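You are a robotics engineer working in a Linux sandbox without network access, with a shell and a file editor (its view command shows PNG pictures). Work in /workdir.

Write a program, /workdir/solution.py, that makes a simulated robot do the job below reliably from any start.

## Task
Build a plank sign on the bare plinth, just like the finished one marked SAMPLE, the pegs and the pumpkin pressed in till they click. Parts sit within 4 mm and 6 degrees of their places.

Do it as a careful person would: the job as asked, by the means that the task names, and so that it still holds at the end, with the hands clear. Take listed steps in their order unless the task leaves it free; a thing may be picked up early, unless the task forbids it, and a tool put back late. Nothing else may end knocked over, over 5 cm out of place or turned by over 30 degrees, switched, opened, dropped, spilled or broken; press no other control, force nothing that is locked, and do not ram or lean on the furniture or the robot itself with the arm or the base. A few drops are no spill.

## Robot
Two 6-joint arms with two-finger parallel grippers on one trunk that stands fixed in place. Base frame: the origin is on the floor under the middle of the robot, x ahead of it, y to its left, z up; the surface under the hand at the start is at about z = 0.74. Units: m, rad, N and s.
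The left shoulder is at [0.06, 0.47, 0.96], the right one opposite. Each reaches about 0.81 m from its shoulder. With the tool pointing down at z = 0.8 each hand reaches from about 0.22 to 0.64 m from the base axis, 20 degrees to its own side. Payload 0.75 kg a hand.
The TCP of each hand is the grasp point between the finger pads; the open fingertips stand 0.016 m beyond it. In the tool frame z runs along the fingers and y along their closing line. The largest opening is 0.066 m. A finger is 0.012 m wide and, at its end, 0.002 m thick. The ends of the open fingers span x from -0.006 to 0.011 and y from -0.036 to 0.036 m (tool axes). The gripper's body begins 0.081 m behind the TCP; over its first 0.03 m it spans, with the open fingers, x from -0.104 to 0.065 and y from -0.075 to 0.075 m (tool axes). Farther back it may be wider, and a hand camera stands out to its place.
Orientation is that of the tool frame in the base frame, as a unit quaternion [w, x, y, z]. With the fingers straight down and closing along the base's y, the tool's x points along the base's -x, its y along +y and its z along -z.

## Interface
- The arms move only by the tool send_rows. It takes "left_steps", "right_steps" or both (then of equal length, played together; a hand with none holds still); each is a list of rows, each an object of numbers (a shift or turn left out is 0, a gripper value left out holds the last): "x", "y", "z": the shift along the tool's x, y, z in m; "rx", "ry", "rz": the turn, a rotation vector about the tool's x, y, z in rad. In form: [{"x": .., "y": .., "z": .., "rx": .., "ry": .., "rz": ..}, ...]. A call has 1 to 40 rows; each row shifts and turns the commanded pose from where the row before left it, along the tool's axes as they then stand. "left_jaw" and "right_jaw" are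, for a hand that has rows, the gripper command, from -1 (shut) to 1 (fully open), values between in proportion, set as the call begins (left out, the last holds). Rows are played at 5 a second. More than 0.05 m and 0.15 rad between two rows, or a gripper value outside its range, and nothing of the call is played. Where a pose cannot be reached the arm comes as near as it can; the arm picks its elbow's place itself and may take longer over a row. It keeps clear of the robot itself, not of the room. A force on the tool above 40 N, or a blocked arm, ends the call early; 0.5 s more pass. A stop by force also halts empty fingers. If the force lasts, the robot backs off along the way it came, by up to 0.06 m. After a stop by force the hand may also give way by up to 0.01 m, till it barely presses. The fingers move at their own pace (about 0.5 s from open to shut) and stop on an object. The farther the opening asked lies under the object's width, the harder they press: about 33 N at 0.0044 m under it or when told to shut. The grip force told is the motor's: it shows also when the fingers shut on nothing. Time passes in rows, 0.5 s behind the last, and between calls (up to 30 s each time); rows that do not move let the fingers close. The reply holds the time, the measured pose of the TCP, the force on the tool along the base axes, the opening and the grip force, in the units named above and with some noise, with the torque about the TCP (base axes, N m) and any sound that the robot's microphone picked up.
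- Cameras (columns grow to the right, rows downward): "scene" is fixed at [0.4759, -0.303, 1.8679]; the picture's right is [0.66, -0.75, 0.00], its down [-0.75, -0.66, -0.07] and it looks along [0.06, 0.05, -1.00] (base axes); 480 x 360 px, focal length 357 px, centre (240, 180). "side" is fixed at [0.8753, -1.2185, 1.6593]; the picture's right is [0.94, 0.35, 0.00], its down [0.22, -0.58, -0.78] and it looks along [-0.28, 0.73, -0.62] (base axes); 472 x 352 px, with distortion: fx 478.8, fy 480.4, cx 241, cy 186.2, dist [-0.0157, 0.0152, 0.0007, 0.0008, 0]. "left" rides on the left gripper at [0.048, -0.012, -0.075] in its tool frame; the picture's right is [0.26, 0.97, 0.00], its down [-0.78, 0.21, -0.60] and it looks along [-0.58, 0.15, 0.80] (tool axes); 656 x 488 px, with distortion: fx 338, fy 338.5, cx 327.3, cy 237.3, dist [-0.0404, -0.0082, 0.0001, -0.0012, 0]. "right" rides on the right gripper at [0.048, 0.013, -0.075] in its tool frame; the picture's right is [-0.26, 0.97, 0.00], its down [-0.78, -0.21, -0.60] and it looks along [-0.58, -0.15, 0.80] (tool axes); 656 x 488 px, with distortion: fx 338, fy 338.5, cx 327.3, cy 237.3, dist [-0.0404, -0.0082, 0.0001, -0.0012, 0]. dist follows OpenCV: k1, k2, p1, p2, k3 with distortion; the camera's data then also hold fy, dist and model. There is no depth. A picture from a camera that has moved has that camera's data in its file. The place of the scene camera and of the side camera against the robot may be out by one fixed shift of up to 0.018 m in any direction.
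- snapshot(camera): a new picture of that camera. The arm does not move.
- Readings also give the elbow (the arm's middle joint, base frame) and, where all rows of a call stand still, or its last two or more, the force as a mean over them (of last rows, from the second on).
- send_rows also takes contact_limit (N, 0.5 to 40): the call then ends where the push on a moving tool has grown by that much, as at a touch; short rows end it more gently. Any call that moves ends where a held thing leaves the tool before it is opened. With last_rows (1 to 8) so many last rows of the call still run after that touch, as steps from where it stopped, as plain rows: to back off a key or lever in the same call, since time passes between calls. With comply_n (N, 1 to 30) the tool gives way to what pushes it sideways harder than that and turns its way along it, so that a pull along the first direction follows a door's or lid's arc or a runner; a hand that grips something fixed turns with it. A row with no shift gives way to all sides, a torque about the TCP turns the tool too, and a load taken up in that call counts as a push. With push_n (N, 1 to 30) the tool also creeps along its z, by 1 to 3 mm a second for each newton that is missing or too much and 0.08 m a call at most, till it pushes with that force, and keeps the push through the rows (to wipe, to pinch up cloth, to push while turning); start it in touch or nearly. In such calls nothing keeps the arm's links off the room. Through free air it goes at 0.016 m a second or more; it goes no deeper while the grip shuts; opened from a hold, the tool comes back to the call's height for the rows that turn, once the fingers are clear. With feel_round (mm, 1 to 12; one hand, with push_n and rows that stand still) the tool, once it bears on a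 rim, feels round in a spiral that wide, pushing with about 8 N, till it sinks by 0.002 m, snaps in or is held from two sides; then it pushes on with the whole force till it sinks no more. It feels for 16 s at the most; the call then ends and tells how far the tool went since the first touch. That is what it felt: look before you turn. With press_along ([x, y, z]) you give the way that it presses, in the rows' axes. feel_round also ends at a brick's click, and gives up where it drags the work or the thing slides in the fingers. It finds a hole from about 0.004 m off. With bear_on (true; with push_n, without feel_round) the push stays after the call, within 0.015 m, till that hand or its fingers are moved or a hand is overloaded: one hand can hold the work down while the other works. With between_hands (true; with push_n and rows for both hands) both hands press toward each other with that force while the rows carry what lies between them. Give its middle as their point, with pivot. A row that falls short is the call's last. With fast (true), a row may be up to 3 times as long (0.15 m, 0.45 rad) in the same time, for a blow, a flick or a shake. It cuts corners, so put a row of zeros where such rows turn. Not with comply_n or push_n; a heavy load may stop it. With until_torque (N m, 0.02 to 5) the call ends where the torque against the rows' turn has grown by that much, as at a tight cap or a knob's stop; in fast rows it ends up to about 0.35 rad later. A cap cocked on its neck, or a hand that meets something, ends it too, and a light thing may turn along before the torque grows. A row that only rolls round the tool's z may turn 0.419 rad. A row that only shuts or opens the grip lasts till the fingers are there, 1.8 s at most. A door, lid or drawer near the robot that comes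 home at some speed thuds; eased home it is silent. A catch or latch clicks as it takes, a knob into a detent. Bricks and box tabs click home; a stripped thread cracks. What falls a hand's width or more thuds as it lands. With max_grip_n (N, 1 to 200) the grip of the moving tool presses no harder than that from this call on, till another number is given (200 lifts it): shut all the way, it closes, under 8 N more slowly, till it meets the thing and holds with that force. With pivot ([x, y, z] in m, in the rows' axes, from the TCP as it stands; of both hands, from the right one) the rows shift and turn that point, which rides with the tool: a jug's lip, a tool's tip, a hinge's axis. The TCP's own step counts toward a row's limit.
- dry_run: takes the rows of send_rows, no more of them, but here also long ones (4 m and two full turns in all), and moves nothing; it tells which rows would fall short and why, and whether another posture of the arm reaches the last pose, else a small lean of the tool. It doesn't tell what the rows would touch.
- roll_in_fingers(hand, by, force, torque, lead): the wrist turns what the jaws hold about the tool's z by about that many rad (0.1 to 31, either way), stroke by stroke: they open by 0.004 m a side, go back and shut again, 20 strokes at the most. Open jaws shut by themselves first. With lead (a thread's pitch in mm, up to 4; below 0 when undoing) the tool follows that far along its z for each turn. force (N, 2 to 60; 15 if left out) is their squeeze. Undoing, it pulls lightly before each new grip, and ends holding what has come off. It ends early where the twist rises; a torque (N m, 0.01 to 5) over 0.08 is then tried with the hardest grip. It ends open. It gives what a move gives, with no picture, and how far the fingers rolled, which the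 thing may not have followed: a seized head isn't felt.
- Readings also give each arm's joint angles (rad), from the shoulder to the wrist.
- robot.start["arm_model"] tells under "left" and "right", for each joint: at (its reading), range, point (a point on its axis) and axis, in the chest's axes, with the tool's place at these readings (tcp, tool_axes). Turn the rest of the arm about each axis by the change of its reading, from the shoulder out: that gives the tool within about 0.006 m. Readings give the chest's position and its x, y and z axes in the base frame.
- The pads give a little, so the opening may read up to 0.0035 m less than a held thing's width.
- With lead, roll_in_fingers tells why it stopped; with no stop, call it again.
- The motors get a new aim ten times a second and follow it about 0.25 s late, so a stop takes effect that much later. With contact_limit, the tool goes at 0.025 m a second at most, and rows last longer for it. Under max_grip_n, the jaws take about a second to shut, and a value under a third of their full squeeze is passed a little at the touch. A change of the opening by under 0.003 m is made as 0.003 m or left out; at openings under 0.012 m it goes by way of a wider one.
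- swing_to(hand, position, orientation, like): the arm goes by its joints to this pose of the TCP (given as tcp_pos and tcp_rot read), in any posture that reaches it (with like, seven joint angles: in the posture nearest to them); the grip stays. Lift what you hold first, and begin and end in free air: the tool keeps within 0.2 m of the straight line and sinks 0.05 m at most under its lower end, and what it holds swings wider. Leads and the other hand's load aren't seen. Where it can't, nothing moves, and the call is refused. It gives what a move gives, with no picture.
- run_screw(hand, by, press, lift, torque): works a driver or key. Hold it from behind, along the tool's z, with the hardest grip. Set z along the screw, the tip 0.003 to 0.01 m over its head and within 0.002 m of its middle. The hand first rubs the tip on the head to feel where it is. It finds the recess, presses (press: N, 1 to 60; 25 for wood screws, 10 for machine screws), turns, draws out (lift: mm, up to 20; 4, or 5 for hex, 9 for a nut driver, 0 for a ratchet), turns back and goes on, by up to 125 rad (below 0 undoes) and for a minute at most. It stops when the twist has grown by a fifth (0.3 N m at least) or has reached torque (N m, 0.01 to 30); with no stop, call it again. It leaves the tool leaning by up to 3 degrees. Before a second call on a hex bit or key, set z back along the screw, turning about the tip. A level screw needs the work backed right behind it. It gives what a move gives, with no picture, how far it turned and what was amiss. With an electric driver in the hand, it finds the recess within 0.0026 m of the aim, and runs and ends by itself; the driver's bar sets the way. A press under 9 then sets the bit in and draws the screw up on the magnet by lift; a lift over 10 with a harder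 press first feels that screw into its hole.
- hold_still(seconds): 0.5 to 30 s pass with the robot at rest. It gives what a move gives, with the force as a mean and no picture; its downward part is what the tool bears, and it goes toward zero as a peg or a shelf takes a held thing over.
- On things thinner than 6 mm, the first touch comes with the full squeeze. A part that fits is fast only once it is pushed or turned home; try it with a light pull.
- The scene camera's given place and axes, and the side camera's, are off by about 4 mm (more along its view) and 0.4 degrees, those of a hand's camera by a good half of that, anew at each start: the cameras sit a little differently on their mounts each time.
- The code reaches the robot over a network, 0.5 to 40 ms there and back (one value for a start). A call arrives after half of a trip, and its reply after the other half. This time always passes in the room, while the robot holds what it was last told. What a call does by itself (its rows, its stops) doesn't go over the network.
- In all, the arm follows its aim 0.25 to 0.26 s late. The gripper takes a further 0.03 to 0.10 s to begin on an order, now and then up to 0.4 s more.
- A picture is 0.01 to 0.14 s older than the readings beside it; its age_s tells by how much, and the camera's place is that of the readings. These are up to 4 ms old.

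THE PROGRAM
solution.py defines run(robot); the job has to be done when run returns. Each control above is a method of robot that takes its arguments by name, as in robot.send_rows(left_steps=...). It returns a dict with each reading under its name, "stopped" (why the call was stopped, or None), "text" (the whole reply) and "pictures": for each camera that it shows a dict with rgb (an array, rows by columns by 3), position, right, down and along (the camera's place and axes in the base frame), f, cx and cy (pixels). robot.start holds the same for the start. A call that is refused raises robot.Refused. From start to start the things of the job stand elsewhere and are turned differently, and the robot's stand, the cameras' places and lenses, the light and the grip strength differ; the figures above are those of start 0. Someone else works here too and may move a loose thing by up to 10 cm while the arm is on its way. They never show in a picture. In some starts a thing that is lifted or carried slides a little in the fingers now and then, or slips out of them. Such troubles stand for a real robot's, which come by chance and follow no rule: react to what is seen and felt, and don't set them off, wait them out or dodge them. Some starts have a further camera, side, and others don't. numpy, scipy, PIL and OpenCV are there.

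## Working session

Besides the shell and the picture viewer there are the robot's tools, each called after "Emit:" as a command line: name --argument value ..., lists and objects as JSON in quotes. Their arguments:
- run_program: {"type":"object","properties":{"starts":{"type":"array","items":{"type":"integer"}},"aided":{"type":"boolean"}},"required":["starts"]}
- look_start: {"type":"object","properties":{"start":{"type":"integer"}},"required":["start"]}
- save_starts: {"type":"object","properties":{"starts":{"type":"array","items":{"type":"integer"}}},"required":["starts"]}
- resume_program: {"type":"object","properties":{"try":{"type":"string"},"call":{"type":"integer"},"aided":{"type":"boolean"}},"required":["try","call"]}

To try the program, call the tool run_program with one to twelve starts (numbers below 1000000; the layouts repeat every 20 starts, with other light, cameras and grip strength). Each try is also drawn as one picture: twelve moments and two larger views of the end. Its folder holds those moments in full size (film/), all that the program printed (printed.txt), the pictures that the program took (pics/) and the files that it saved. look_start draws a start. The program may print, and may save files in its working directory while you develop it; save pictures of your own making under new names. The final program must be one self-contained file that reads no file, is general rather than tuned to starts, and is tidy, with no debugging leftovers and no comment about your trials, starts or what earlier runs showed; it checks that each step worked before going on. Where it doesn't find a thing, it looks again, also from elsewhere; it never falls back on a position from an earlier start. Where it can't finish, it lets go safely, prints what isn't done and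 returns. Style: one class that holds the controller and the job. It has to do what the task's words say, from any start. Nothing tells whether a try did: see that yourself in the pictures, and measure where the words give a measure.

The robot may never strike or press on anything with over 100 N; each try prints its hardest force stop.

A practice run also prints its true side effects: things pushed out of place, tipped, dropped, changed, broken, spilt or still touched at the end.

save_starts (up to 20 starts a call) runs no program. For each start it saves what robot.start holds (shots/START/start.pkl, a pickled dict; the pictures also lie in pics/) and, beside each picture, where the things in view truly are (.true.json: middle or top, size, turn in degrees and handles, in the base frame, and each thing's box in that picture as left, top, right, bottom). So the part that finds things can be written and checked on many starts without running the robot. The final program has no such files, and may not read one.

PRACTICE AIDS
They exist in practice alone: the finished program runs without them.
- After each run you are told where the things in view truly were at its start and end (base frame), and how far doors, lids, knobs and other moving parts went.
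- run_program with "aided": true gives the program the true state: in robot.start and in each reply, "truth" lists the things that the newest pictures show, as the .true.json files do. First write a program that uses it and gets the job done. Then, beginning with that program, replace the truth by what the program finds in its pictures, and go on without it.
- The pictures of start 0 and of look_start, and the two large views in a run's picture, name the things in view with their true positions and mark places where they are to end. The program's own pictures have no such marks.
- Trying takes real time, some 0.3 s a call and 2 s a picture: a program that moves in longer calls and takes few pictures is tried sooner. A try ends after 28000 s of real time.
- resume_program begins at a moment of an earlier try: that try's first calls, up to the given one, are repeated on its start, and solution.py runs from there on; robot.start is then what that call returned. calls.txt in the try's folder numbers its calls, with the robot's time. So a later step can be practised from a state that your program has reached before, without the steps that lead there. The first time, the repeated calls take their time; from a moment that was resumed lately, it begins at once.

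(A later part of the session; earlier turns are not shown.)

```bash
cd /workdir; cat src/c_pictures.py src/d_state.py src/e_seeing.py
```

```text
# ---------------------------------------------------------------- pictures

# Tints against the table's, as warmth, lack of green and lightness (see tints).
COLOURS = {"dark": (0.74, 0.02, -0.18), "tan": (0.8, -0.16, -0.03), "cream": (0.3, -0.05, 0.12),
           "shade": (0.55, 0.0, -0.62), "orange": (1.45, 0.06, -0.12), "yellow": (1.3, -0.69, 0.0),
           "green": (0.5, -0.53, -0.1), "red": (1.12, 0.62, -0.17)}


def tints(rgb):
    r, g, b = np.moveaxis(np.log(rgb + 12), -1, 0)
    return np.stack([r - b, r + b - 2 * g, (r + g + b) * 0.35 / 3], -1)


def likeness(tint, colour):
    """How much of this colour, from 0 to 1, is mixed with the table's."""
    colour = np.float32(colour)
    part = tint @ colour / (colour @ colour)
    rest = tint - np.clip(part, 0, 1.25)[..., None] * colour
    return np.clip(part, 0, 1) * np.exp(-(rest ** 2).sum(-1) / (0.02 + 0.05 * (colour @ colour)))


def camera_pose(picture):
    u, _, vt = np.linalg.svd(np.array([picture["right"], picture["down"], picture["along"]]).T)
    return pose(u @ vt, picture["position"])


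def project(lens, points):
    """Pixels of points given in the camera's frame."""
    depth = np.maximum(points[..., 2], 1e-3)
    x, y = points[..., 0] / depth, points[..., 1] / depth
    k1, k2, p1, p2, k3 = lens.get("dist", (0, 0, 0, 0, 0))
    r = np.minimum(x * x + y * y, 2.0)
    gain = 1 + r * (k1 + r * (k2 + r * k3))
    return np.stack([lens["cx"] + lens["f"] * (x * gain + 2 * p1 * x * y + p2 * (r + 2 * x * x)),
                     lens["cy"] + lens.get("fy", lens["f"]) * (y * gain + p1 * (r + 2 * y * y) + 2 * p2 * x * y)], -1)


def in_picture(lens, points):
    pixels, (rows, columns) = project(lens, points), lens["rgb"].shape[:2]
    return (points[..., 2] > 0.02) & (pixels > 4).all(-1) & (pixels < (columns - 5, rows - 5)).all(-1)


def sample(image, pixels):
    grid = pixels.astype(np.float32).reshape(len(pixels), -1, 2)
    parts = [cv2.remap(image, grid[k:k + 30000], None, cv2.INTER_LINEAR, borderMode=cv2.BORDER_REPLICATE)
             for k in range(0, len(grid), 30000)]
    return np.concatenate(parts).reshape(pixels.shape[:-1] + image.shape[2:])


def hidden(eye, points, planes):
    """Whether one of the bodies cuts the line of sight to each point."""
    planes = planes[(heights(eye[None], planes)[0] > 0).any(1)]
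    at_eye, at_point = heights(eye[None], planes), heights(points, planes)
    which, body = np.nonzero(~((at_eye > 0) & (at_point > 0)).any(2))
    a, b = at_eye[0, body], at_point[which, body]
    cut = a / np.where(a == b, 1e-9, a - b)
    crossed = np.where(a > 0, cut, 0).max(1) < np.where(b > 0, cut, 1).min(1)
    return np.bincount(which[crossed], minlength=len(points)) > 0


def grown(planes, margin):
    return planes - (0, 0, 0, margin)


def contour(form, eye):
    """The edges that face an eye: points, steps along them, edge numbers, model error."""
    if not form.pieces:
        beads = form.beads
        sight = unit(eye - beads[:, :3])
        facing = np.maximum((sight * beads[:, 6:9]).sum(1), (sight * beads[:, 9:12]).sum(1))
        beads = beads[facing > 0.03]
        return beads[:, :3], beads[:, 3:6], beads[:, 12].astype(int), np.zeros(len(beads))
    sight, found = turn(swing(unit(-eye), Z))[:3, :3], []

    def flatten(points):
        ahead = (points - eye) @ sight.T
        return np.float32(1000 * ahead[:, :2] / ahead[:, 2:])

    for piece, slop in zip(form.pieces, (0.0006, 0.0001)):
        hull = piece[cv2.convexHull(flatten(piece), returnPoints=False).ravel()]
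        for a, b in zip(hull, np.roll(hull, -1, 0)):
            count = int(np.linalg.norm(b - a) / 0.0007) + 1
            found += [(*(a + (b - a) * (k + 0.5) / count), *(b - a) / count, len(found) if count > 12 else slop > ROUGH, slop)
                      for k in range(count)]
    found, head = np.array(found), cv2.convexHull(flatten(form.pieces[0]))
    covered = np.array([cv2.pointPolygonTest(head, tuple(at), False) > 0 for at in flatten(found[:, :3]).tolist()])
    ahead = (found[:, 2] < -form.half_height) & (eye[2] < -form.half_height)
    found = found[(found[:, 7] > ROUGH) | ~covered | ahead]
    return found[:, :3], found[:, 3:6], found[:, 6].astype(int), found[:, 7]


def edge_maps(rgb):
    """Edge strength across each of eight directions."""
    image = cv2.GaussianBlur(rgb, (0, 0), 1.0)
    level = cv2.GaussianBlur(image.mean(2), (0, 0), 3) + 30
    gx, gy = cv2.Sobel(image, -1, 1, 0) / 8, cv2.Sobel(image, -1, 0, 1) / 8
    xx, xy, yy = (cv2.GaussianBlur((a * b).sum(2), (0, 0), 0.8) / level ** 2
                  for a, b in ((gx, gx), (gx, gy), (gy, gy)))
    angle = np.arange(8, dtype=np.float32)[:, None, None] * np.float32(np.pi / 8)
    across = np.cos(angle) ** 2 * xx + np.sin(2 * angle) * xy + np.sin(angle) ** 2 * yy
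    power = np.sqrt(np.maximum(across, 0)) - 1.5 * np.sqrt(np.maximum(xx + yy - across, 0))
    power = np.maximum(power - 0.01, 0)
    return np.ascontiguousarray(np.moveaxis(power / (power + 0.05), 0, -1))


def find_edges(rgb, pixels, normals, reach):
    """Places and strengths of the edges met along each normal."""
    steps = np.arange(-reach - 1.5, reach + 1.6, 0.5)
    line = pixels[:, None] + steps[None, :, None] * normals[:, None]
    tangents = (normals[:, ::-1] * (1, -1))[:, None]
    cut = sum(sample(rgb, line + k * tangents) for k in (-1.5, -0.5, 0.5, 1.5)) / 4
    slope = np.linalg.norm(cut[:, 4:] - cut[:, :-4] + cut[:, 3:-1] - cut[:, 1:-3], axis=2) / 3
    level = (cut[:, 4:] + cut[:, :-4]).mean(2) / 2 + 30
    a, b, c = slope[:, :-2], slope[:, 1:-1], slope[:, 2:]
    power = np.where((b >= a) & (b > c), b / level[:, 1:-1], 0)
    power[power < np.maximum(0.035, 0.25 * power.max(1, keepdims=True))] = 0
    return steps[3:-3] + np.clip(0.25 * (a - c) / np.minimum(a - 2 * b + c, -1e-6), -0.5, 0.5), power


def weighed(marks, weight):
    """What each point of an outline tells of the unknowns, less what a slight swelling of a thing would explain."""
    told, swelling = marks.across.T * weight, marks.swell.T * weight
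    return told - told @ marks.swell / (1 + np.diag(swelling @ marks.swell)) @ swelling


def climb(score, mean, spread, rng, first=600, rounds=5):
    """Cross-entropy search for the best score; score takes one guess a row."""
    root, best = np.diag(spread), mean
    for count in [first] + [300] * rounds:
        guesses = np.vstack([best, mean + rng.standard_normal((count, len(mean))) @ root.T])
        marks = score(guesses)
        elite = guesses[np.argsort(-marks)[:24]]
        best, mean = elite[0], elite[:8].mean(0)
        root = np.linalg.cholesky(np.atleast_2d(np.cov(elite.T)) + np.diag(np.square(spread) / 400))
    return best, marks.max()


def probes(parts, rng):
    """Points in and around the coloured bodies of a resting thing: (colour, points, weights)."""
    bodies = [(colour or body.colour, move(T, body.points), move(T, skin(body, 0.004)))
              for form, T, colour in parts for body in form.solids if colour or body.colour]
    found, whole = [], 1 + 0.35 * (len(bodies) - 1)
    for number, (colour, corners, surface) in enumerate(bodies):
        middle, size = corners.mean(0), np.ptp(corners, axis=0)
        inner = surface[rng.integers(len(surface), size=int(10 + 140 * size.max()))] - middle
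        inner = middle + inner * np.maximum(1 - 0.006 / size, 0.3)
        weights = np.full(len(inner), (0.35 if number else 1) / whole / len(inner))
        found.append((colour, inner, weights))
        if corners[:, 2].min() > 0.02 or size[2] > 0.06:
            continue
        hull = corners[ConvexHull(corners[:, :2]).vertices, :2]
        sides = np.roll(hull, -1, 0) - hull
        run = np.r_[0, np.cumsum(np.linalg.norm(sides, axis=1))]
        at = (np.arange(len(inner)) + 0.5) * run[-1] / len(inner)
        k = np.searchsorted(run, at) - 1
        ring = hull[k] + unit(sides[k]) * (at - run[k])[:, None]
        ring += unit(sides[k])[:, ::-1] * (1, -1) * (0.005 + 0.15 * size[2])
        found.append((colour, np.c_[ring, np.full(len(ring), middle[2])], -weights))
    return found


class SignBuilder:
    """The controller and the job."""

    def __init__(self, robot):
        self.robot, self.reading = robot, robot.start
        self.rng = np.random.default_rng(0)
        self.nodes, self.things, self.cov = [], [], np.zeros((0, 0))
        self.lenses = dict(robot.start["pictures"])
        self.scene = self.node(camera_pose(self.lenses["scene"]), [0.011] * 3 + [0.007] * 3)
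        self.arms, self.sounds, self.table, self.trouble = {}, [], None, None
        for hand in HANDS:
            joints = robot.start["arm_model"][hand]
            shoulder = np.add(joints["point"][1], np.round(robot.start["chest position"], 2))
            camera = inv(self.read_tool(hand)) @ camera_pose(self.lenses[hand])
            arm = self.arms[hand] = Record(
                shoulder=shift(shoulder), camera=camera, held=None, hold=None, width=OPENING,
                sense=np.sign(joints["axis"][0][2]), bias=np.zeros(6), gain=1, anchored=False, free_at=0,
                base=self.node(shift(shoulder), [0.005] * 6),
                offsets=self.node(np.zeros(6), [0.03, 0.02, 0.02, 0.05, 0.05, 0.05]),
                slack=self.node(np.eye(4), SLACK), mount=self.node(camera, [0.0025] * 3 + [0.004] * 3))
            arm.q = arm.sent = angles(inv(arm.shoulder) @ self.read_tool(hand))
        self.sample, self.plinth = self.thing("sample", SAMPLE), self.thing("plinth", PLINTH)
        self.post_rack, self.plank_rack = self.thing("post rack", POST_RACK), self.thing("plank rack", PLANK_RACK)
        self.rail, self.pumpkin = self.thing("rail", RAIL), self.thing("pumpkin", PUMPKIN)
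        self.pegs = [self.thing("peg", PEG) for _ in range(2)]
        self.posts = [self.thing("post", PLAIN_POST) for _ in POST_SLOTS]
        self.planks = [self.thing("plank", PLANK) for _ in PLANK_SLOTS]
        for post, slot in zip(self.posts, POST_SLOTS):
            self.put(post, slot, (0.0005, 0.0005, 0.0001, 0.003, 0.003, 0.03), self.post_rack)
        for plank, slot in zip(self.planks, PLANK_SLOTS):
            self.put(plank, slot, (0.002, 0.0005, 0.0002, 0.01, 0.001, 0.004), self.plank_rack)

    # ------------------------------------------------------------ the estimate

    def node(self, value, spread):
        """Six more unknowns: a pose, or an arm's joint offsets."""
        size = len(self.cov)
        made = Record(value=value, slot=slice(size, size + 6), parent=None)
        self.cov = np.pad(self.cov, (0, 6))
        self.cov[made.slot, made.slot] = np.diag(np.square(spread))
        self.nodes.append(made)
        return made

    def thing(self, name, form, colour=None):
        made = self.node(np.eye(4), np.zeros(6))
        vars(made).update(name=name, form=form, colour=colour, known=False, fits=None, seated=False, tries=0)
        self.things.append(made)
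        return made

    def put(self, thing, T, spread, parent=None, frame=None):
        """Takes a thing to be at T from now on, riding with a parent thing or hand."""
        thing.parent, thing.known = parent, True
        thing.value = inv(self.locate(parent)[0]) @ T
        self.cov[thing.slot] = self.cov[:, thing.slot] = 0
        self.doubt(thing, spread, shift(T[:3, 3]) if frame is None else frame)

    def doubt(self, thing, spread, frame):
        """Adds uncertainty to a thing's pose, along and about the axes of a frame."""
        root = adjoint(inv(self.where(thing)) @ frame) * spread
        self.cov[thing.slot, thing.slot] += root @ root.T

    def frames(self, hand, q=None):
        """Where the links and the tool truly are when the joints read q."""
        arm = self.arms[hand]
        frames = arm.base.value @ links((arm.q if q is None else q) + arm.offsets.value)
        frames[6] = frames[6] @ arm.slack.value
        return frames

    def tool(self, hand, q=None):
        return self.frames(hand, q)[6]

    def locate(self, what, q=None):
        """The pose of a thing or hand, and how the unknowns move it."""
        if what is None:
            return np.eye(4), np.zeros((6, len(self.cov)))
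        if isinstance(what, str):
            arm, frames, J = self.arms[what], self.frames(what, q), np.zeros((6, len(self.cov)))
            J[:, arm.base.slot], J[:, arm.offsets.slot] = adjoint(arm.base.value), screws(frames)
            J[:, arm.slack.slot] = adjoint(frames[6])
            return frames[6], J
        return self.chain(*self.locate(what.parent), what)

    @staticmethod
    def chain(T, J, node):
        T = T @ node.value
        J[:, node.slot] = adjoint(T)
        return T, J

    def where(self, thing):
        return self.locate(thing)[0]

    def eye(self, view):
        if view.camera == "scene":
            return self.locate(self.scene)
        return self.chain(*self.locate(view.camera, view.q), self.arms[view.camera].mount)

    def memory(self):
        return [(node.value, node.parent) for node in self.nodes], self.cov.copy()

    def recall(self, memory, change=None):
        """Goes back to a remembered estimate, plus a change of its unknowns."""
        self.cov = memory[1].copy()
        for node, (value, parent) in zip(self.nodes, memory[0]):
            if change is not None:
                step = change[node.slot]
                value = value + step if value.ndim == 1 else value @ twist(step)
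            node.value, node.parent = value, parent

    def read_tool(self, hand):
        w, x, y, z = self.reading[hand + "_tcp_rot"]
        return pose(Rotation.from_quat([x, y, z, w]).as_matrix(), self.reading[hand + "_tcp_pos"])

    def note(self, hand, T):
        """Takes in a tool reading; what was learned of the arm's slack fades as it moves."""
        arm = self.arms[hand]
        q = angles(inv(arm.shoulder) @ T)
        keep, slot = np.exp(-np.linalg.norm(q - arm.q) / 0.5), arm.slack.slot
        arm.q, arm.slack.value = q, twist(untwist(arm.slack.value) * keep)
        self.cov[slot] *= keep
        self.cov[:, slot] *= keep
        self.cov[slot, slot] += np.diag(np.square(SLACK)) * (1 - keep ** 2)

    def limbs(self, hand, q=None, width=None):
        """An arm's bodies, fingers first, as (shape, pose)."""
        frames = self.frames(hand, q)
        finger = shift(0, (self.arms[hand].width if width is None else width) / 2, 0)
        return [(FINGER, frames[6] @ finger), (FINGER, frames[6] @ MIRROR @ finger), (PALM, frames[6]),
                (LOWER_LINK, frames[3]), (UPPER_LINK, frames[1])]

    def present(self, but=()):
        return [thing for thing in self.things
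                if thing.known and getattr(thing.parent, "known", True) and not among(thing, but)]

    def placed(self, things):
        return [(thing.form, self.where(thing)) for thing in things]

    def blinds(self, view):
        """The planes of all that can hide something from a view."""
        limbs = [limb for hand in HANDS
                 for limb in (self.limbs(hand, view.q, view.width) if hand == view.camera else self.limbs(hand))]
< truncated lines 303-337 >
...ross(levers[:, None], flow)], -1)
                columns.append((pixels[keep], unit(along[keep])[:, ::-1] * (1, -1),
                                rows @ (adjoint(inv(C)) @ (moves_thing - moves_eye)),
                                slop[keep] * lens["f"] / near[:, 2],
                                np.bincount(edge[keep])[edge[keep]], np.full(len(keep), owner)))
        if not columns:
            return None
        pixels, normals, flow, slop, fellows, owner = map(np.concatenate, zip(*columns))
        owned = np.eye(len(things))[owner]
        outward = ((pixels - owned @ (owned.T @ pixels / np.maximum(owned.sum(0), 1)[:, None])) * normals).sum(1)
        return Record(pixels=pixels, normals=normals, flow=flow, slop=slop, owner=owner,
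                      swell=0.4 * np.sign(outward)[:, None] * owned,
                      across=np.einsum("ni,nij->nj", normals, flow),
                      weight=1 / ((0.35 ** 2 + slop ** 2) * np.maximum(1, fellows * spacing / 18)))

    def snap_to_edges(self, view, marks):
        """The likely change of the unknowns that lays an outline on the picture's edges."""
        some = self.rng.permutation(len(marks.pixels))[:250]
        values, vectors = np.linalg.eigh(self.cov)
        root = vectors * np.sqrt(np.maximum(values, 0))
        _, sizes, ways = np.linalg.svd(marks.across[some] @ root / np.sqrt(len(some)), full_matrices=False)
        if sizes[0] < 1.2:
            return np.zeros(len(self.cov))
        ways = root @ ways[sizes > 0.6].T
        flow, sizes = marks.flow[some] @ ways, sizes[sizes > 0.6]
        slant = np.round(np.arctan2(*marks.normals[some].T[::-1]) / np.pi * 8).astype(int) % 8
        best, spread = np.zeros(len(sizes)), np.ones(len(sizes))
        for blur in (6, 2) if sizes[0] > 6 else (2,):
            strength = self.edge_strength(view, blur)

            def score(guesses):
                at = np.round(marks.pixels[some] + np.einsum("nij,mj->mni", flow, guesses)).astype(int)
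                at = np.clip(at, 0, np.subtract(strength.shape[1::-1], 1))
                return strength[at[..., 1], at[..., 0], slant].mean(1) * np.exp(-0.01 * (guesses ** 2).sum(1))

            best = climb(score, best, spread, self.rng, 3000 if blur == 6 else 1000)[0]
            spread = np.minimum(1, 4 / sizes)
        return ways @ best

    @staticmethod
    def edge_strength(view, blur):
        if not view.edges:
            view.edges[0] = edge_maps(view.rgb)
        if blur not in view.edges:
            smooth = cv2.GaussianBlur(view.edges[0], (0, 0), blur)
            view.edges[blur] = smooth - cv2.blur(smooth, (8 * blur + 1,) * 2)
        return view.edges[blur]

    def fit(self, view, things, search=True):
        """Updates the estimate by one picture; for each thing, its points and the share that fit."""
        before, marks = self.memory(), self.outline(view, things)
        if marks is None or len(marks.pixels) < 8:
            return np.zeros(len(things), int), np.zeros(len(things))
        identity = np.eye(len(self.cov))
        change = self.snap_to_edges(view, marks) if search else np.zeros(len(identity))
        for reach in (5, 3, 2):
            self.recall(before, change)
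            marks = self.outline(view, things) or marks
            offsets, power = find_edges(view.rgb, marks.pixels, marks.normals, reach + 1)
            offsets = offsets + (marks.across @ change)[:, None]
            scale, each = (reach / 3 + marks.slop)[:, None], np.arange(len(power))
            for _ in range(4):
                miss = offsets - (marks.across @ change)[:, None]
                nearness = 1 / (1 + (miss / scale) ** 2)
                chosen = each, (np.sqrt(power) * nearness).argmax(1)
                told = weighed(marks, marks.weight * (power[chosen] > 0) * nearness[chosen] ** 2)
                gain = told @ marks.across @ self.cov
                change = self.cov @ np.linalg.solve(identity + gain, told @ offsets[chosen])
        self.recall(before, change)
        self.cov -= self.cov @ np.linalg.solve(identity + gain, gain)
        self.cov = (self.cov + self.cov.T) / 2
        fitting = (power[chosen] > 0) & (np.abs(miss[chosen]) < 0.9 + 1.2 * marks.slop)
        count, fitted, whole = (np.bincount(marks.owner, weights, len(things))
                                for weights in (None, fitting / (0.5 + marks.slop), 1 / (0.5 + marks.slop)))
        return count, fitted / np.maximum(whole, 1e-9)

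    def tint_of(self, view):
        """The picture's tints against the table's."""
        if view.tint is None:
            tint = tints(view.rgb)
            spots = self.free_spots(view, 0.015)
            if len(spots) < 30:
                spots = self.free_spots(view, 0.004)
            seen = sample(tint, project(view.lens, move(inv(self.eye(view)[0]), spots)))
            view.tint = tint - np.median(seen[seen[:, 0] <= np.percentile(seen[:, 0], 60)], 0)
        return view.tint

    def free_spots(self, view, pitch):
        """Points of the table that the picture shows, as far as known things tell."""
        C = self.eye(view)[0]
        spots = np.array(list(itertools.product(np.arange(0.2, 0.95, pitch), np.arange(-0.76, 0.7, pitch), [TABLE])))
        spots = spots[in_picture(view.lens, move(inv(C), spots))]
        return spots[~hidden(C[:3, 3], spots, self.blinds(view))]

    def candidates(self, view, parts, spots, count):
        """Likely (score, x, y, yaw) of a thing that rests like this, by its colours alone."""
        C, groups = inv(self.eye(view)[0]), probes(parts, self.rng)
        maps = {colour: likeness(self.tint_of(view), COLOURS[colour]) for colour, _, _ in groups}
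        for other in self.present():
            if other.form.pieces or other.form is PLANK or other.form is SAMPLE:
                hull = cv2.convexHull(np.int32(project(view.lens, move(C @ self.where(other), other.form.cloud)) + 0.5))
                for image in maps.values():
                    cv2.fillConvexPoly(image, hull, 0)

        def score(guesses):
            turned = np.exp(1j * guesses[:, 2:])
            total = 0
            for colour, points, weights in groups:
                at = turned * (points[:, 0] + 1j * points[:, 1]) + guesses[:, :1] + 1j * guesses[:, 1:2]
                at = np.stack([at.real, at.imag, np.broadcast_to(TABLE + points[:, 2], at.shape)], -1)
                total = total + sample(maps[colour], project(view.lens, move(C, at))) @ weights
            return total

        colour, points, _ = groups[0]
        size = np.ptp(points, axis=0).max()
        around = spots[:, None] + (0, 0, points[:, 2].mean()) + 0.12 * size * np.array([0 * X, X, Y, -X, -Y])
        spots = spots[sample(maps[colour], project(view.lens, move(C, around))).mean(1) > 0.15][:, :2]
        if not len(spots):
            return []
        guesses = np.c_[np.repeat(spots, 24, 0), np.tile(np.arange(24) * np.pi / 12, len(spots))]
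        marks, found = np.concatenate([score(part) for part in np.array_split(guesses, 1 + len(guesses) // 5000)]), []
        for _ in range(count):
            start = guesses[marks.argmax()]
            best, mark = climb(score, start, (0.006, 0.006, 0.12), self.rng, 300, 3)
            found.append((mark, *best))
            apart = np.hypot(*(guesses[:, :2] - start[:2]).T) > max(0.03, 0.2 * size)
            marks[~apart & (np.abs(wrap(guesses[:, 2] - start[2])) < 0.7)] = -9
        return sorted(found, reverse=True)

    def family(self, thing):
        return [thing] + [other for other in self.things if other.known and other.parent is thing]

    def find(self, view, thing):
        """Searches a picture for a thing that rests on the table, with all it carries."""
        family = self.family(thing)
        places = [np.eye(4)] + [other.value for other in family[1:]]
        spots, options = self.free_spots(view, 0.008), []
        for rest in rests(thing.form):
            parts = [(member.form, rest @ T, member.colour) for member, T in zip(family, places)]
            options += [(mark, flat(x, y, yaw) @ rest) for mark, x, y, yaw in self.candidates(view, parts, spots, 5)]
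        before, tried = self.memory(), []
        for mark, T in sorted(options, key=lambda option: -option[0])[:8]:
            if mark > 0.25:
                self.put(thing, T, (0.009, 0.009, 0.0002, 0.001, 0.001, 0.05))
                count, share = self.fit(view, family)
                tried.append((mark + count @ share / max(count.sum(), 25), self.where(thing)))
                self.recall(before)
        mark, T = max(tried, key=lambda option: option[0], default=(0, None))
        if mark < 1.15:
            thing.known = False
            return False
        if thing is self.plank_rack and T[0, 1] < 0:
            T = T @ turn(np.pi * Z)
        self.put(thing, T, (0.05, 0.05, 0.0002, 0.001, 0.001, 0.2))
        self.fit(view, family, search=False)
        self.doubt(thing, NUDGE / 4, shift(T[:3, 3]))
        return True

    def try_fit(self, view, things, spread=None):
        """Keeps a fit only if it is good: True, False, or None if too little is in sight."""
        before = self.memory()
        if spread is not None:
            T, parent = self.where(things[0]), things[0].parent
            self.doubt(things[0], spread, self.tool(parent) if parent in HANDS else T if parent else shift(T[:3, 3]))
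        count, share = self.fit(view, things)
        if count.sum() >= 14 and count @ share / count.sum() > GOOD_FIT:
            return True
        self.recall(before)
        return False if count.sum() >= 25 else None

    def study(self, view):
        """Updates the estimate by a picture and notes, for each thing in sight, whether it fits."""
        apart = [thing for thing in self.present() if thing.form.pieces or thing.parent in HANDS]
        rigid = self.present(but=apart + [self.sample])
        before = self.memory()
        count, share = self.fit(view, rigid)
        strays = []
        for thing, points, part in zip(rigid, count, share):
            thing.fits = True if points >= 14 and part > GOOD_FIT else None
            members = [among(other, self.family(thing)) for other in rigid]
            if points and part < GOOD_FIT or count[members] @ share[members] < GOOD_FIT * count[members].sum():
                strays.append(thing)
        if strays:
            self.recall(before)
            good = [thing for thing in rigid if not among(thing, strays) and not among(thing.parent, strays)]
            if not self.try_fit(view, good):
                for thing in good:
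                    thing.fits = None
        for thing in sorted(strays, key=lambda stray: stray.parent is not None):
            if thing.parent is None:
                family = [other for other in rigid if among(other, self.family(thing))]
                thing.fits = self.try_fit(view, family, NUDGE) or self.try_fit(view, [thing], NUDGE)
            elif thing.parent.fits is False:
                thing.fits = False
            else:
                thing.fits = self.try_fit(view, [thing]) or self.try_fit(
                    view, [thing], LEAN if thing.parent is self.plank_rack else PLAY)
        for thing in apart:
            thing.fits = None if thing.parent == view.camera else self.try_fit(view, [thing])
            if thing.fits is False and thing.parent in HANDS:
                thing.fits = self.try_fit(view, [thing], SLIDE + 2 * thing.form.roll)
            elif thing.fits is False:
                thing.fits = self.try_fit(view, [thing], PLAY if thing.seated else TUMBLE / 2)
        return view

    def spots_near(self, thing, radius):
        steps = np.arange(-radius, radius + 1e-6, 0.006)
        return np.array(list(itertools.product(steps, steps, [TABLE]))) + self.where(thing)[:3, 3] * (1, 1, 0)

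    def knob_options(self, view, thing, spots):
        """How a peg or the pumpkin may rest at these spots, by colour: (score, pose), best first."""
        options = [(mark, flat(x, y, yaw) @ rest) for rest in rests(thing.form)
                   for mark, x, y, yaw in self.candidates(view, [(thing.form, rest, None)], spots, 3)]
        return sorted((option for option in options if option[0] > 0.2), key=lambda option: -option[0])

    def fit_knob(self, views, thing, spots):
        """Settles on the guess at a peg or the pumpkin that fits all the views best."""
        before, tried = self.memory(), []
        options = [option for view in views for option in self.knob_options(view, thing, spots)[:4]]
        for _, T in options:
            self.put(thing, T, TUMBLE)
            for view in views + views:
                self.doubt(thing, TUMBLE / 6, shift(self.where(thing)[:3, 3]))
                self.fit(view, [thing])
            count, share = np.hstack([self.fit(view, [thing], search=False) for view in views])
            colours = np.mean([self.colour_match(view, thing) for view in views])
            if count.sum() >= 25 and count @ share / count.sum() > GOOD_FIT and colours > 0.3:
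                tried.append((count @ share / count.sum() + colours, self.memory()))
            self.recall(before)
        if tried:
            self.recall(max(tried, key=lambda option: option[0])[1])
        return bool(tried)

    def colour_match(self, view, thing):
        """How well the middle of a thing's bodies shows the colours they should have."""
        M, marks = inv(self.eye(view)[0]) @ self.where(thing), []
        for body in thing.form.solids:
            middle = body.points.mean(0)
            points = move(M, middle + 0.5 * (body.points - middle))
            tint = sample(self.tint_of(view), project(view.lens, points))
            marks.append(likeness(tint, COLOURS[thing.colour or body.colour]).mean())
        return np.average(marks, weights=[2, 2, 1][:len(marks)])

    def read_groove(self, view, post):
        """Turns the estimate of a standing post to the quarter whose groove fits; whether that was clear."""
        upright, votes, post.form = post.value, np.zeros(4), POST
        for quarter in range(4):
            post.value = upright @ turn(quarter * np.pi / 2 * Z)
            marks = self.outline(view, [post], spacing=3)
            if marks is not None:
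                offsets, power = find_edges(view.rgb, marks.pixels, marks.normals, 2.5)
                votes[quarter] = (2 * ((power > 0) & (np.abs(offsets) < 1)).any(1) - 1) @ marks.weight
        post.value = upright
        self.rename(post, turn(votes.argmax() * np.pi / 2 * Z))
        post.form = POST if votes.max() - np.sort(votes)[-2] > 70 else PLAIN_POST
        return post.form is POST

    def rename(self, thing, symmetry):
        """Swaps a thing's pose for one in which it looks much the same."""
        thing.value, A = thing.value @ symmetry, adjoint(inv(symmetry))
        self.cov[thing.slot] = A @ self.cov[thing.slot]
        self.cov[:, thing.slot] = self.cov[:, thing.slot] @ A.T
```

```bash
cd /workdir; sed -n 138,145p src/d_state.py; sed -n 1,32p src/e_seeing.py; cat src/f_moving.py src/g_survey.py
```

```text
    def blinds(self, view):
        """The planes of all that can hide something from a view."""
        limbs = [limb for hand in HANDS
                 for limb in (self.limbs(hand, view.q, view.width) if hand == view.camera else self.limbs(hand))]
        things = [grown(planes_of([(form, T)]), -0.3 * form.radius if form.pieces else -0.0003)
                  for form, T in self.placed(self.present())]
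        return np.vstack(things + [grown(planes_of(limbs), 0.0015), ROOM.planes[1:]])

    # ------------------------------------------------------------ seeing

    def snap(self, camera):
        return self.view_of(camera, self.robot.snapshot(camera=camera)["pictures"][camera])

    def view_of(self, camera, picture):
        view = Record(camera=camera, lens=picture, rgb=np.float32(picture["rgb"]), edges={}, tint=None)
        if camera in HANDS:
            arm = self.arms[camera]
            self.note(camera, camera_pose(picture) @ inv(arm.camera))
            view.q, view.width = arm.q, arm.width
        return view

    def outline(self, view, things, spacing=5):
        """Points on the things' visible edges, and how the unknowns move them in the picture."""
        lens, (C, moves_eye), blinds, columns = view.lens, self.eye(view), self.blinds(view), []
        for owner, thing in enumerate(things):
            T, moves_thing = self.locate(thing)
            M = inv(C) @ T
            points, steps, edge, slop = contour(thing.form, inv(M)[:3, 3])
            pixels = project(lens, move(M, points))
            along = project(lens, move(M, points + steps)) - pixels
            length = np.linalg.norm(along, axis=1) * in_picture(lens, move(M, points))
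            run = np.cumsum(length)
            keep = np.flatnonzero(run // spacing > (run - length) // spacing)
            keep = keep[~hidden(C[:3, 3], move(T, points[keep]), blinds)] if len(keep) else keep
            if len(keep):
                near = move(M, points[keep])
                flow = np.stack([project(lens, near + 1e-5 * axis) - pixels[keep] for axis in (X, Y, Z)], -1) * 1e5
                levers = np.where(slop[keep, None] > ROUGH, M[:3, 3], near)
                rows = np.concatenate([flow, np.cross(levers[:, None], flow)], -1)
                columns.append((pixels[keep], unit(along[keep])[:, ::-1] * (1, -1),
    # ------------------------------------------------------------ moving

    def solve(self, hand, T):
        """The joint readings that bring the tool truly to T (one pose or many)."""
        arm = self.arms[hand]
        return angles(inv(arm.base.value) @ np.asarray(T) @ inv(arm.slack.value)) - arm.offsets.value

    def take_in(self, reply):
        self.reading = {**self.reading, **reply}
        self.sounds += re.findall("[a-z]+", str(reply.get("heard", "")))
        for hand, arm in self.arms.items():
            self.note(hand, self.read_tool(hand))
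            arm.width = max(self.reading[hand + "_width"], 0.0)

    def send(self, hand, aims, jaw=None):
        """Plays joint aims as rows."""
        arm = self.arms[hand]
        extra = {} if jaw is None else {hand + "_jaw": float(np.clip(2 * jaw / OPENING - 1, -1, 1))}
        aims = spaced([arm.sent] + aims, 1.2)
        for first in range(0, len(aims), 40):
            poses = [links(aim)[6] for aim in [arm.sent] + aims[first:first + 40]]
            rows = [dict(zip(("x", "y", "z", "rx", "ry", "rz"), untwist(inv(A) @ B).tolist()))
                    for A, B in zip(poses, poses[1:])]
            reply = self.robot.send_rows(**{hand + "_steps": rows}, **extra)
            self.take_in(reply)
            arm.sent = aims[first:first + 40][-1]
            if reply["stopped"]:
                arm.sent, arm.anchored = arm.q + friction(arm.q)[0], False
                raise Trouble(f"the {hand} arm was stopped: {reply['stopped']}")
            if arm.held and not self.grips(hand, arm.hold):
                raise Trouble(f"the {arm.held.name} has slipped")

    def follow(self, hand, path, pace=1.0, tremble=0, push=None):
        """Moves through joint postures, each joint's aim leading it by its friction.

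        In a fine move the aims of the large joints tremble, which frees them of friction;
        that fades out over so many last rows. A push is a force and its point in the tool.
        """
        arm, aims = self.arms[hand], []
        postures = spaced([arm.q] + list(path), pace)
        if push:
            postures += postures[-1:] * (3 - len(postures))
            for row, q in enumerate(postures):
                frames = self.frames(hand, q)
                torques = np.r_[push[0], np.cross(move(frames[6], push[1]), push[0])] @ screws(frames)
                postures[row] = q + torques / STIFFNESS * min(1, (row + 1) / 3)
        postures = [arm.q] * 2 + postures + postures[-1:] * max(tremble, 2)
        for row, (earlier, q) in enumerate(zip(postures, postures[2:]), 1):
            (sag, band), left = friction(q), len(postures) - 2 - row
            lead = np.clip((q - earlier) / (0.016 if tremble else 0.002), -1, 1)
            if tremble:
                lead[:3] += (1 - np.abs(lead[:3])) * np.sin(left * np.pi / 2) * (1.05 + 0.65 * min(1, left / tremble))
            aims.append(q + sag + arm.bias + lead * band)
        self.send(hand, aims)

    def line(self, hand, start, poses, step):
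        """The postures that move the tool along straight lines through true poses."""
        points = []
        for A, B in zip([start] + poses, poses):
            count = int((np.abs(untwist(inv(A) @ B)) / ([step] * 3 + [6 * step] * 3)).max()) + 1
            points += [between(A, B, (k + 1) / count) for k in range(count)]
        return self.solve(hand, points)

    def steer(self, hand, poses, step=0.012, tremble=4, push=None):
        path = self.line(hand, self.tool(hand), poses, step)
        if (path < LOWEST - 0.12).any() or (path > HIGHEST + 0.12).any():
            raise Trouble(f"a line is out of the {hand} arm's reach")
        self.follow(hand, path, tremble=tremble, push=push)

    def settle(self, hand, T, point=(0, 0, 0), within=0.0012, lever=0.04, tries=4):
        """Moves to a pose and learns the joints' sag, till a point that rides with the tool is in place."""
        arm = self.arms[hand]
        for _ in range(tries):
            self.steer(hand, [T], 0.008, tremble=8)
            arm.bias = np.clip(arm.bias + arm.gain * (self.solve(hand, T) - arm.q), -0.025, 0.025)
            arm.gain, now = max(0.35, arm.gain / 2), self.tool(hand)
            error = np.r_[(move(T, point) - move(now, point)) * (1, 1, 0.4), untwist(T @ inv(now))[3:] * lever]
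            if np.linalg.norm(error) < within:
                break
        return np.linalg.norm(error)

    def jaws(self, hand, width):
        self.send(hand, [self.arms[hand].sent] * 2, jaw=width)

    def anchor(self, hand):
        """Tells the robot the pose it is to hold, so that later rows start from a known one."""
        arm = self.arms[hand]
        T, m = arm.shoulder @ links(arm.sent)[6], arm.sense
        x, y, z, w = Rotation.from_matrix(T[:3, :3]).as_quat().tolist()
        like = np.insert(arm.sent * (m, 1, 1, m, 1, m), 2, 0).tolist()
        self.take_in(self.robot.swing_to(hand=hand, position=T[:3, 3].tolist(), orientation=[w, x, y, z], like=like))
        arm.anchored = True

    # ------------------------------------------------------------ keeping clear

    def obstacles(self, but=(), arm=None):
        """The planes of the room, the things that no hand holds, and an arm with its load."""
        placed = self.placed([thing for thing in self.present(but) if thing.parent not in HANDS or thing.parent == arm])
        return planes_of([(ROOM, np.eye(4))] + placed + (self.limbs(arm) if arm else []))

    def room(self, hand, q, planes, width=None, load=None, finger_planes=None):
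        """The least spare distance of an arm at q, and of its load (shape, pose in the tool)."""
        limbs = self.limbs(hand, q, width)
        near = planes if finger_planes is None else finger_planes
        gaps = [gap(*limb, near) - 0.002 for limb in limbs[:2]]
        gaps += [gap(*limbs[2], planes) - 0.007, gap(*limbs[3], planes) - 0.012]
        return min(gaps + ([gap(load[0], limbs[2][1] @ load[1], near)] if load else []))

    def route(self, hand, goal, planes):
        """Postures that lead an arm to a goal well clear of all else, or None."""
        arm = self.arms[hand]
        load = arm.held and (arm.held.form, arm.held.value)
        ends = [(self.tool(hand, q)[:3, 3], self.room(hand, q, planes, load=load)) for q in (arm.q, goal)]

        def clear(a, b):
            postures = spaced([a, b], 0.4)
            for q in (postures[k] for k in self.rng.permutation(len(postures))):
                at = self.tool(hand, q)[:3, 3]
                need = min([0.02] + [spare + 0.1 * np.linalg.norm(at - end) - 0.005 for end, spare in ends])
                if self.room(hand, q, planes, load=load) < need:
                    return False
            return True

        def exits(q):
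            """Clear ways out of a posture, each a list that begins with it."""
            T = self.tool(hand, q)
            steps = [[]] + [[U] for U in self.solve(hand, [shift(0, 0, 0.07) @ T, T @ shift(0, 0, -0.06)])]
            steps = [way + [(way or [q])[0] - (0, by, 0, 0, 0, 0)] * (by > 0) for way in steps for by in (0, 0.2, 0.45)]
            return [[q] + way for way in steps
                    if np.isfinite(strain(np.array([q] + way)[1:])).all() and all(map(clear, [q] + way, way))]

        def length(path):
            return np.abs(np.diff(path, axis=0)).max(1).sum()

        if clear(arm.q, goal):
            return [goal]
        trees = exits(arm.q), exits(goal)
        pairs = itertools.product(*trees)
        for attempt in range(300):
            for out, back in sorted(pairs, key=lambda pair: length(pair[0] + pair[1][::-1]))[:100 if attempt == 0 else 5]:
                if clear(out[-1], back[-1]):
                    return out[1:] + back[::-1]
            side, pairs = attempt % 2, []
            way = trees[side][self.rng.integers(len(trees[side]))]
            q = way[-1] + (self.resting(hand) - way[-1]) * self.rng.uniform(0, 0.5) + self.rng.normal(0, 0.2, 6)
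            if np.isfinite(strain(q)) and clear(way[-1], q):
                trees[side].append(way + [q])
                pairs = [(way + [q], other)[::1 - 2 * side] for other in trees[1 - side]]
        return None

    def travel(self, hand, goal):
        """Goes through free air to a posture; the other arm makes way if it has to."""
        other, arm = OTHER[hand], self.arms[hand]
        if np.abs(goal - arm.q).max() < 0.005:
            return
        self.make_way(hand, [goal])
        path = self.route(hand, goal, self.obstacles(arm=other))
        if path is None and self.arms[other].held is None and not self.at_rest(other):
            self.rest(other)
            path = self.route(hand, goal, self.obstacles(arm=other))
        if path is None:
            raise Trouble(f"no clear way for the {hand} arm")
        arm.bias, arm.gain, arm.free_at = np.zeros(6), 0.9, 0
        self.follow(hand, path, pace=0.8 if arm.held else 1.0)

    def make_way(self, hand, postures):
        """Sends the other arm to rest if it is near any of these postures."""
        other, held = OTHER[hand], self.arms[hand].held
        planes = planes_of(self.limbs(other))
        near = min(self.room(hand, q, planes, load=held and (held.form, held.value)) for q in postures) < 0.02
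        if near and self.arms[other].held is None and not self.at_rest(other):
            self.rest(other)

    def resting(self, hand):
        side = np.sign(self.arms[hand].shoulder[1, 3])
        return angles(pointing((0.2, 0.12 * side, 0.15), 0.55 * side))

    def at_rest(self, hand):
        return np.abs(self.arms[hand].q - self.resting(hand)).max() < 0.1

    def rest(self, hand, first=True):
        if not self.at_rest(hand):
            path = self.route(hand, self.resting(hand), self.obstacles(arm=OTHER[hand]))
            if path is None and first:
                self.rest(OTHER[hand], first=False)
                path = self.route(hand, self.resting(hand), self.obstacles(arm=OTHER[hand]))
            if path is None:
                raise Trouble(f"no clear way to rest for the {hand} arm")
            self.follow(hand, path)
        if not self.arms[hand].anchored:
            self.anchor(hand)

    # ------------------------------------------------------------ choosing views

    def viewpoints(self, hand, target, distances):
        """Postures from which a hand's camera sees a point between its open fingers."""
        arm = self.arms[hand]
        bearing = np.arctan2(*(target - arm.shoulder[:3, 3])[1::-1])
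        ray = arm.camera[:3, :3] @ unit([0, -0.25, 1])
        poses = []
        for heading, tilt, roll in itertools.product(np.arange(-3, 4) * 0.5, (-0.3, 0, 0.3, 0.6, 0.9), (0, -1.2, 1.2, 2.4, -2.4)):
            T = pointing(target, bearing + heading, tilt, roll)
            poses += [T @ shift(-arm.camera[:3, 3] - distance * ray) for distance in distances]
        postures = self.solve(hand, poses)
        return postures[strain(postures) < 1]

    def drift(self, what, other, point=(0, 0, 0)):
        """How the unknowns move a point of a hand or thing against another thing."""
        T, J = self.locate(what)
        return (adjoint(shift(-move(T, point))) @ (J - self.locate(other)[1]))[:3]

    def scatter(self, drift):
        """How unsure such a point is."""
        return np.sqrt(np.linalg.eigvalsh(drift @ self.cov @ drift.T)[-1])

    def best_view(self, hand, things, target, distances, avoid=(), unlike=None, facing=None, drift=None):
        """The posture whose picture would tell most about these things, or about one drift; or None.

        It keeps off the postures that the other arm is about to take and off the
        line of sight of an earlier view, and may have to face a given side.
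        """
        arm, other = self.arms[hand], OTHER[hand]
        planes = self.obstacles(arm=other if self.arms[other].held else None)
        planes = np.vstack([planes] + [grown(planes_of(self.limbs(other, q, OPENING)), 0.012) for q in avoid])
        postures, options = self.viewpoints(hand, target, distances), []
        margin = 0.018 + min(0.04, 2 * self.scatter(self.drift(hand, self.plinth)))
        for q in [arm.q] + list(postures[self.rng.permutation(len(postures))]):
            view = Record(camera=hand, lens=self.lenses[hand], q=q, width=OPENING)
            sight = unit(target - self.eye(view)[0][:3, 3])
            if unlike is not None and sight @ unit(target - self.eye(unlike)[0][:3, 3]) > 0.85:
                continue
            if facing is not None and sight @ facing > -0.45 or self.room(hand, q, planes, OPENING) < margin:
                continue
            marks = self.outline(view, things, spacing=10)
            if marks is not None:
                gain = np.eye(len(self.cov)) + weighed(marks, marks.weight) @ marks.across @ self.cov
                worth = np.linalg.slogdet(gain)[1] + 2 * np.log(len(marks.pixels))
                if drift is not None:
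                    worth = worth / 4 - 4 * np.log(np.trace(drift @ self.cov @ np.linalg.solve(gain, drift.T)))
                options.append((worth - 0.7 * np.abs(q - arm.q).max() - 0.5 * (q is not arm.q), q))
            if len(options) >= (50 if drift is None else 110):
                break
        return max(options, key=lambda option: option[0], default=(0, None))[1]

    def look(self, hand, things, target, distances=(0.17, 0.23, 0.3), **wishes):
        """Takes a picture from the best viewpoint and studies it."""
        q = self.best_view(hand, things, target, distances, **wishes)
        return None if q is None else self.look_from(hand, q)

    def look_from(self, hand, q):
        self.travel(hand, q)
        arm = self.arms[hand]
        if not arm.held and arm.width < OPENING - 0.004 and self.room(hand, q, self.obstacles(), OPENING) > 0:
            self.jaws(hand, OPENING)
        return self.study(self.snap(hand))

    # ------------------------------------------------------------ finding things

    def middle(self, thing):
        return move(self.where(thing), (thing.form.cloud.min(0) + thing.form.cloud.max(0)) / 2)

    def nearer_hand(self, place):
        """The hand nearer to a place, unless only the other is free."""
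        return min(HANDS, key=lambda hand: np.linalg.norm(place - self.arms[hand].shoulder[:3, 3]) + bool(self.arms[hand].held))

    def overview(self):
        """A scene picture with the arms out of the way."""
        for hand in HANDS:
            self.rest(hand)
        return self.snap("scene")

    def table_top(self, view):
        """A map of the table, as far as a picture shows it."""
        cells = np.stack(np.meshgrid(np.arange(MAP_SIZE[1]), np.arange(MAP_SIZE[0])), -1)
        points = move(inv(self.eye(view)[0]), np.dstack([cells * CELL + MAP_CORNER, np.full(MAP_SIZE, TABLE)]))
        plain = np.linalg.norm(sample(self.tint_of(view), project(view.lens, points)), axis=2) < 0.2
        plain = cv2.erode(np.uint8(plain & in_picture(view.lens, points)), np.ones((3, 3)))
        _, labels, stats, _ = cv2.connectedComponentsWithStats(plain)
        outline = cv2.convexHull(np.int32(cells[labels == 1 + stats[1:, cv2.CC_STAT_AREA].argmax()]))
        return cv2.fillConvexPoly(np.zeros(MAP_SIZE, np.uint8), outline, 1)

    def sweeps(self):
        """Hand pictures of the whole table, for what the scene picture doesn't show."""
        for x, y in ((0.35, -0.45), (0.6, -0.45), (0.35, -0.15), (0.6, -0.15), (0.35, 0.15), (0.65, 0.25)):
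            target = np.array([x, y, TABLE])
            hand = self.nearer_hand(target)
            planes = self.obstacles()
            postures = [q for q in self.viewpoints(hand, target, (0.38,)) if self.room(hand, q, planes) > 0.06]
            if postures and self.arms[hand].held is None:
                yield self.look_from(hand, min(postures, key=strain))

    def search(self, thing, overview):
        """Finds a thing on the table, first in the scene picture and then from nearer by."""
        find = self.find_knob if thing.form.pieces else self.find
        if not any(find(view, thing) for view in itertools.chain([overview], self.sweeps())):
            raise Trouble(f"the {thing.name} is nowhere to be seen")

    def need(self, *things):
        """Searches for those of the things whose place isn't known."""
        for thing in things:
            if thing is not None and not thing.known:
                self.search(thing, self.overview())
                if not thing.form.pieces and not self.confirm(thing, views=2):
                    self.lose(thing)

    def lose(self, thing):
        """Gives up the estimate of a thing, or of what it rides on if that has moved."""
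        if thing.parent in HANDS:
            self.arms[thing.parent].held = None
        elif thing.parent is not None and thing.parent.fits is False:
            thing = thing.parent
        thing.parent, thing.known, thing.seated = None, False, False
        raise Trouble(f"the {thing.name} is not where it should be")

    def find_knob(self, view, thing):
        """Searches a picture for a peg or the pumpkin, and looks at likely places from two sides."""
        spots, options = self.free_spots(view, 0.006), []
        for other in self.present():
            if other.form.pieces:
                spots = spots[np.linalg.norm(spots[:, :2] - self.where(other)[:2, 3], axis=1) > other.form.radius + 0.008]
        for _, T in self.knob_options(view, thing, spots):
            if all(np.linalg.norm(T[:2, 3] - U[:2, 3]) > 0.04 for U in options):
                options.append(T)
        for T in options[:3]:
            hand, around = self.nearer_hand(T[:3, 3]), []
            self.put(thing, T, (0.01, 0.01, 0.005, 0.5, 0.5, 0.5))
            for _ in range(2):
                q = self.best_view(hand, [thing], T[:3, 3], (0.2, 0.26), unlike=around[-1] if around else None)
                if q is not None:
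                    thing.known = False
                    around.append(self.look_from(hand, q))
                    thing.known = True
            spots, thing.known = self.spots_near(thing, 0.042), False
            if around and self.fit_knob(around, thing, spots):
                return True
            thing.known = False
        return False

    def confirm(self, thing, hand=None, views=1):
        """Looks at a thing till it has fitted so many pictures; the last of them, or None."""
        view, hand = None, hand or self.nearer_hand(self.middle(thing))
        for _ in range(views + 1):
            view = self.look(hand, self.family(thing), self.middle(thing), unlike=view)
            views -= bool(view and thing.fits)
            if not views:
                return view
        return None

    def survey(self):
        """Finds all things, learns the arms' errors and reads the sample."""
        first = [self.view_of(hand, self.lenses[hand]) for hand in HANDS]
        for hand in HANDS:
            self.follow(hand, [self.resting(hand)])
        overview = self.overview()
        self.table = self.table_top(overview)
        large = (self.sample, self.post_rack, self.plank_rack, self.plinth, self.rail)
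        missing = [thing for thing in large if not self.find(overview, thing)]
        for view in first:
            self.study(view)
        for thing in missing:
            self.search(thing, overview)
        self.persist(self.calibrate, "left", self.plank_rack)
        self.persist(self.sort_planks)
        self.persist(self.calibrate, "right", self.post_rack)
        for post in self.posts:
            self.persist(self.find_groove, post)
        self.study(overview)
        for thing in [self.pumpkin] + self.pegs:
            self.attempt(self.search, thing, overview)

    def calibrate(self, hand, rack):
        """Learns an arm's errors from four views of the large things."""
        view = None
        self.rest(OTHER[hand])
        for thing in (rack, self.plinth, rack, self.rail):
            view = self.look(hand, self.present(but=[self.sample]), self.middle(thing), (0.28, 0.35), unlike=view)

    def find_groove(self, post):
        self.need(post.parent, post)
        view, top = None, move(self.where(post), (POST_TOP - 0.02) * Z)
        for _ in range(4):
            view = self.look(self.nearer_hand(top), [post], top, (0.17, 0.22), unlike=view)
            if view and post.fits and self.read_groove(view, post):
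                return
        if post.fits is False:
            self.lose(post)
        raise Trouble("a post's groove can't be made out")

    def paint(self, view, T):
        """The ground colour of the front of a plank at T, or None if too little of it shows."""
        C = self.eye(view)[0]
        points = move(T, list(itertools.product(np.linspace(-0.08, 0.08, 33), [-0.0052], np.linspace(0.01, 0.032, 6))))
        points = points[in_picture(view.lens, move(inv(C), points)) & ~hidden(C[:3, 3], points, self.blinds(view))]
        if len(points) < 50 or unit(C[:3, 3] - T[:3, 3]) @ T[:3, 1] > -0.25:
            return None
        seen = tints(sample(view.rgb, project(view.lens, move(inv(C), points))))
        likes = (np.linalg.norm(seen[:, None] - seen, axis=2) < 0.15).sum(1)
        return seen[likes.argmax()]

    def sight_sample(self, view):
        """Fits the sample, of which there is only a rough model, to a picture; whether that worked."""
        before = self.memory()
        for spread in (NUDGE, NUDGE / 3, NUDGE / 6):
            self.doubt(self.sample, spread, shift(self.middle(self.sample)))
            count, share = self.fit(view, [self.sample])
        if count[0] < 25 or share[0] < 0.55:
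            self.recall(before)
            return False
        return True

    def paints(self, thing, slots):
        """The ground colours of planks at these places in a thing, from as many views as it takes."""
        if not thing.known:
            self.search(thing, self.overview())
        found, view = [None] * len(slots), None
        for _ in range(5):
            T = self.where(thing)
            target = move(T, np.mean([slot[:3, 3] for slot, paint in zip(slots, found) if paint is None], 0) + 0.018 * Z)
            hand = self.nearer_hand(target)
            view = self.look(hand, self.family(thing), target, (0.3, 0.38, 0.46), facing=-T[:3, 1],
                             unlike=None if thing.fits else view)
            if view and thing is self.sample:
                thing.fits = self.sight_sample(view)
            for k, slot in enumerate(slots):
                if view and thing.fits and found[k] is None:
                    found[k] = self.paint(view, self.where(thing) @ slot)
            if all(paint is not None for paint in found):
                return np.array(found)
        if thing.fits is False:
            self.lose(thing)
        raise Trouble(f"the colours on the {thing.name} can't be made out")

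    def sort_planks(self):
        """Puts the planks in the order of the sample's, from the bottom up."""
        wanted = self.paints(self.sample, [plank_place(k) for k in range(PLANKS)])
        racked = self.paints(self.plank_rack, [plank.value for plank in self.planks])
        apart = (wanted - wanted.mean(0))[:, None] - (racked - racked.mean(0))
        self.planks = [self.planks[k] for k in linear_sum_assignment((apart ** 2).sum(2))[1]]
```

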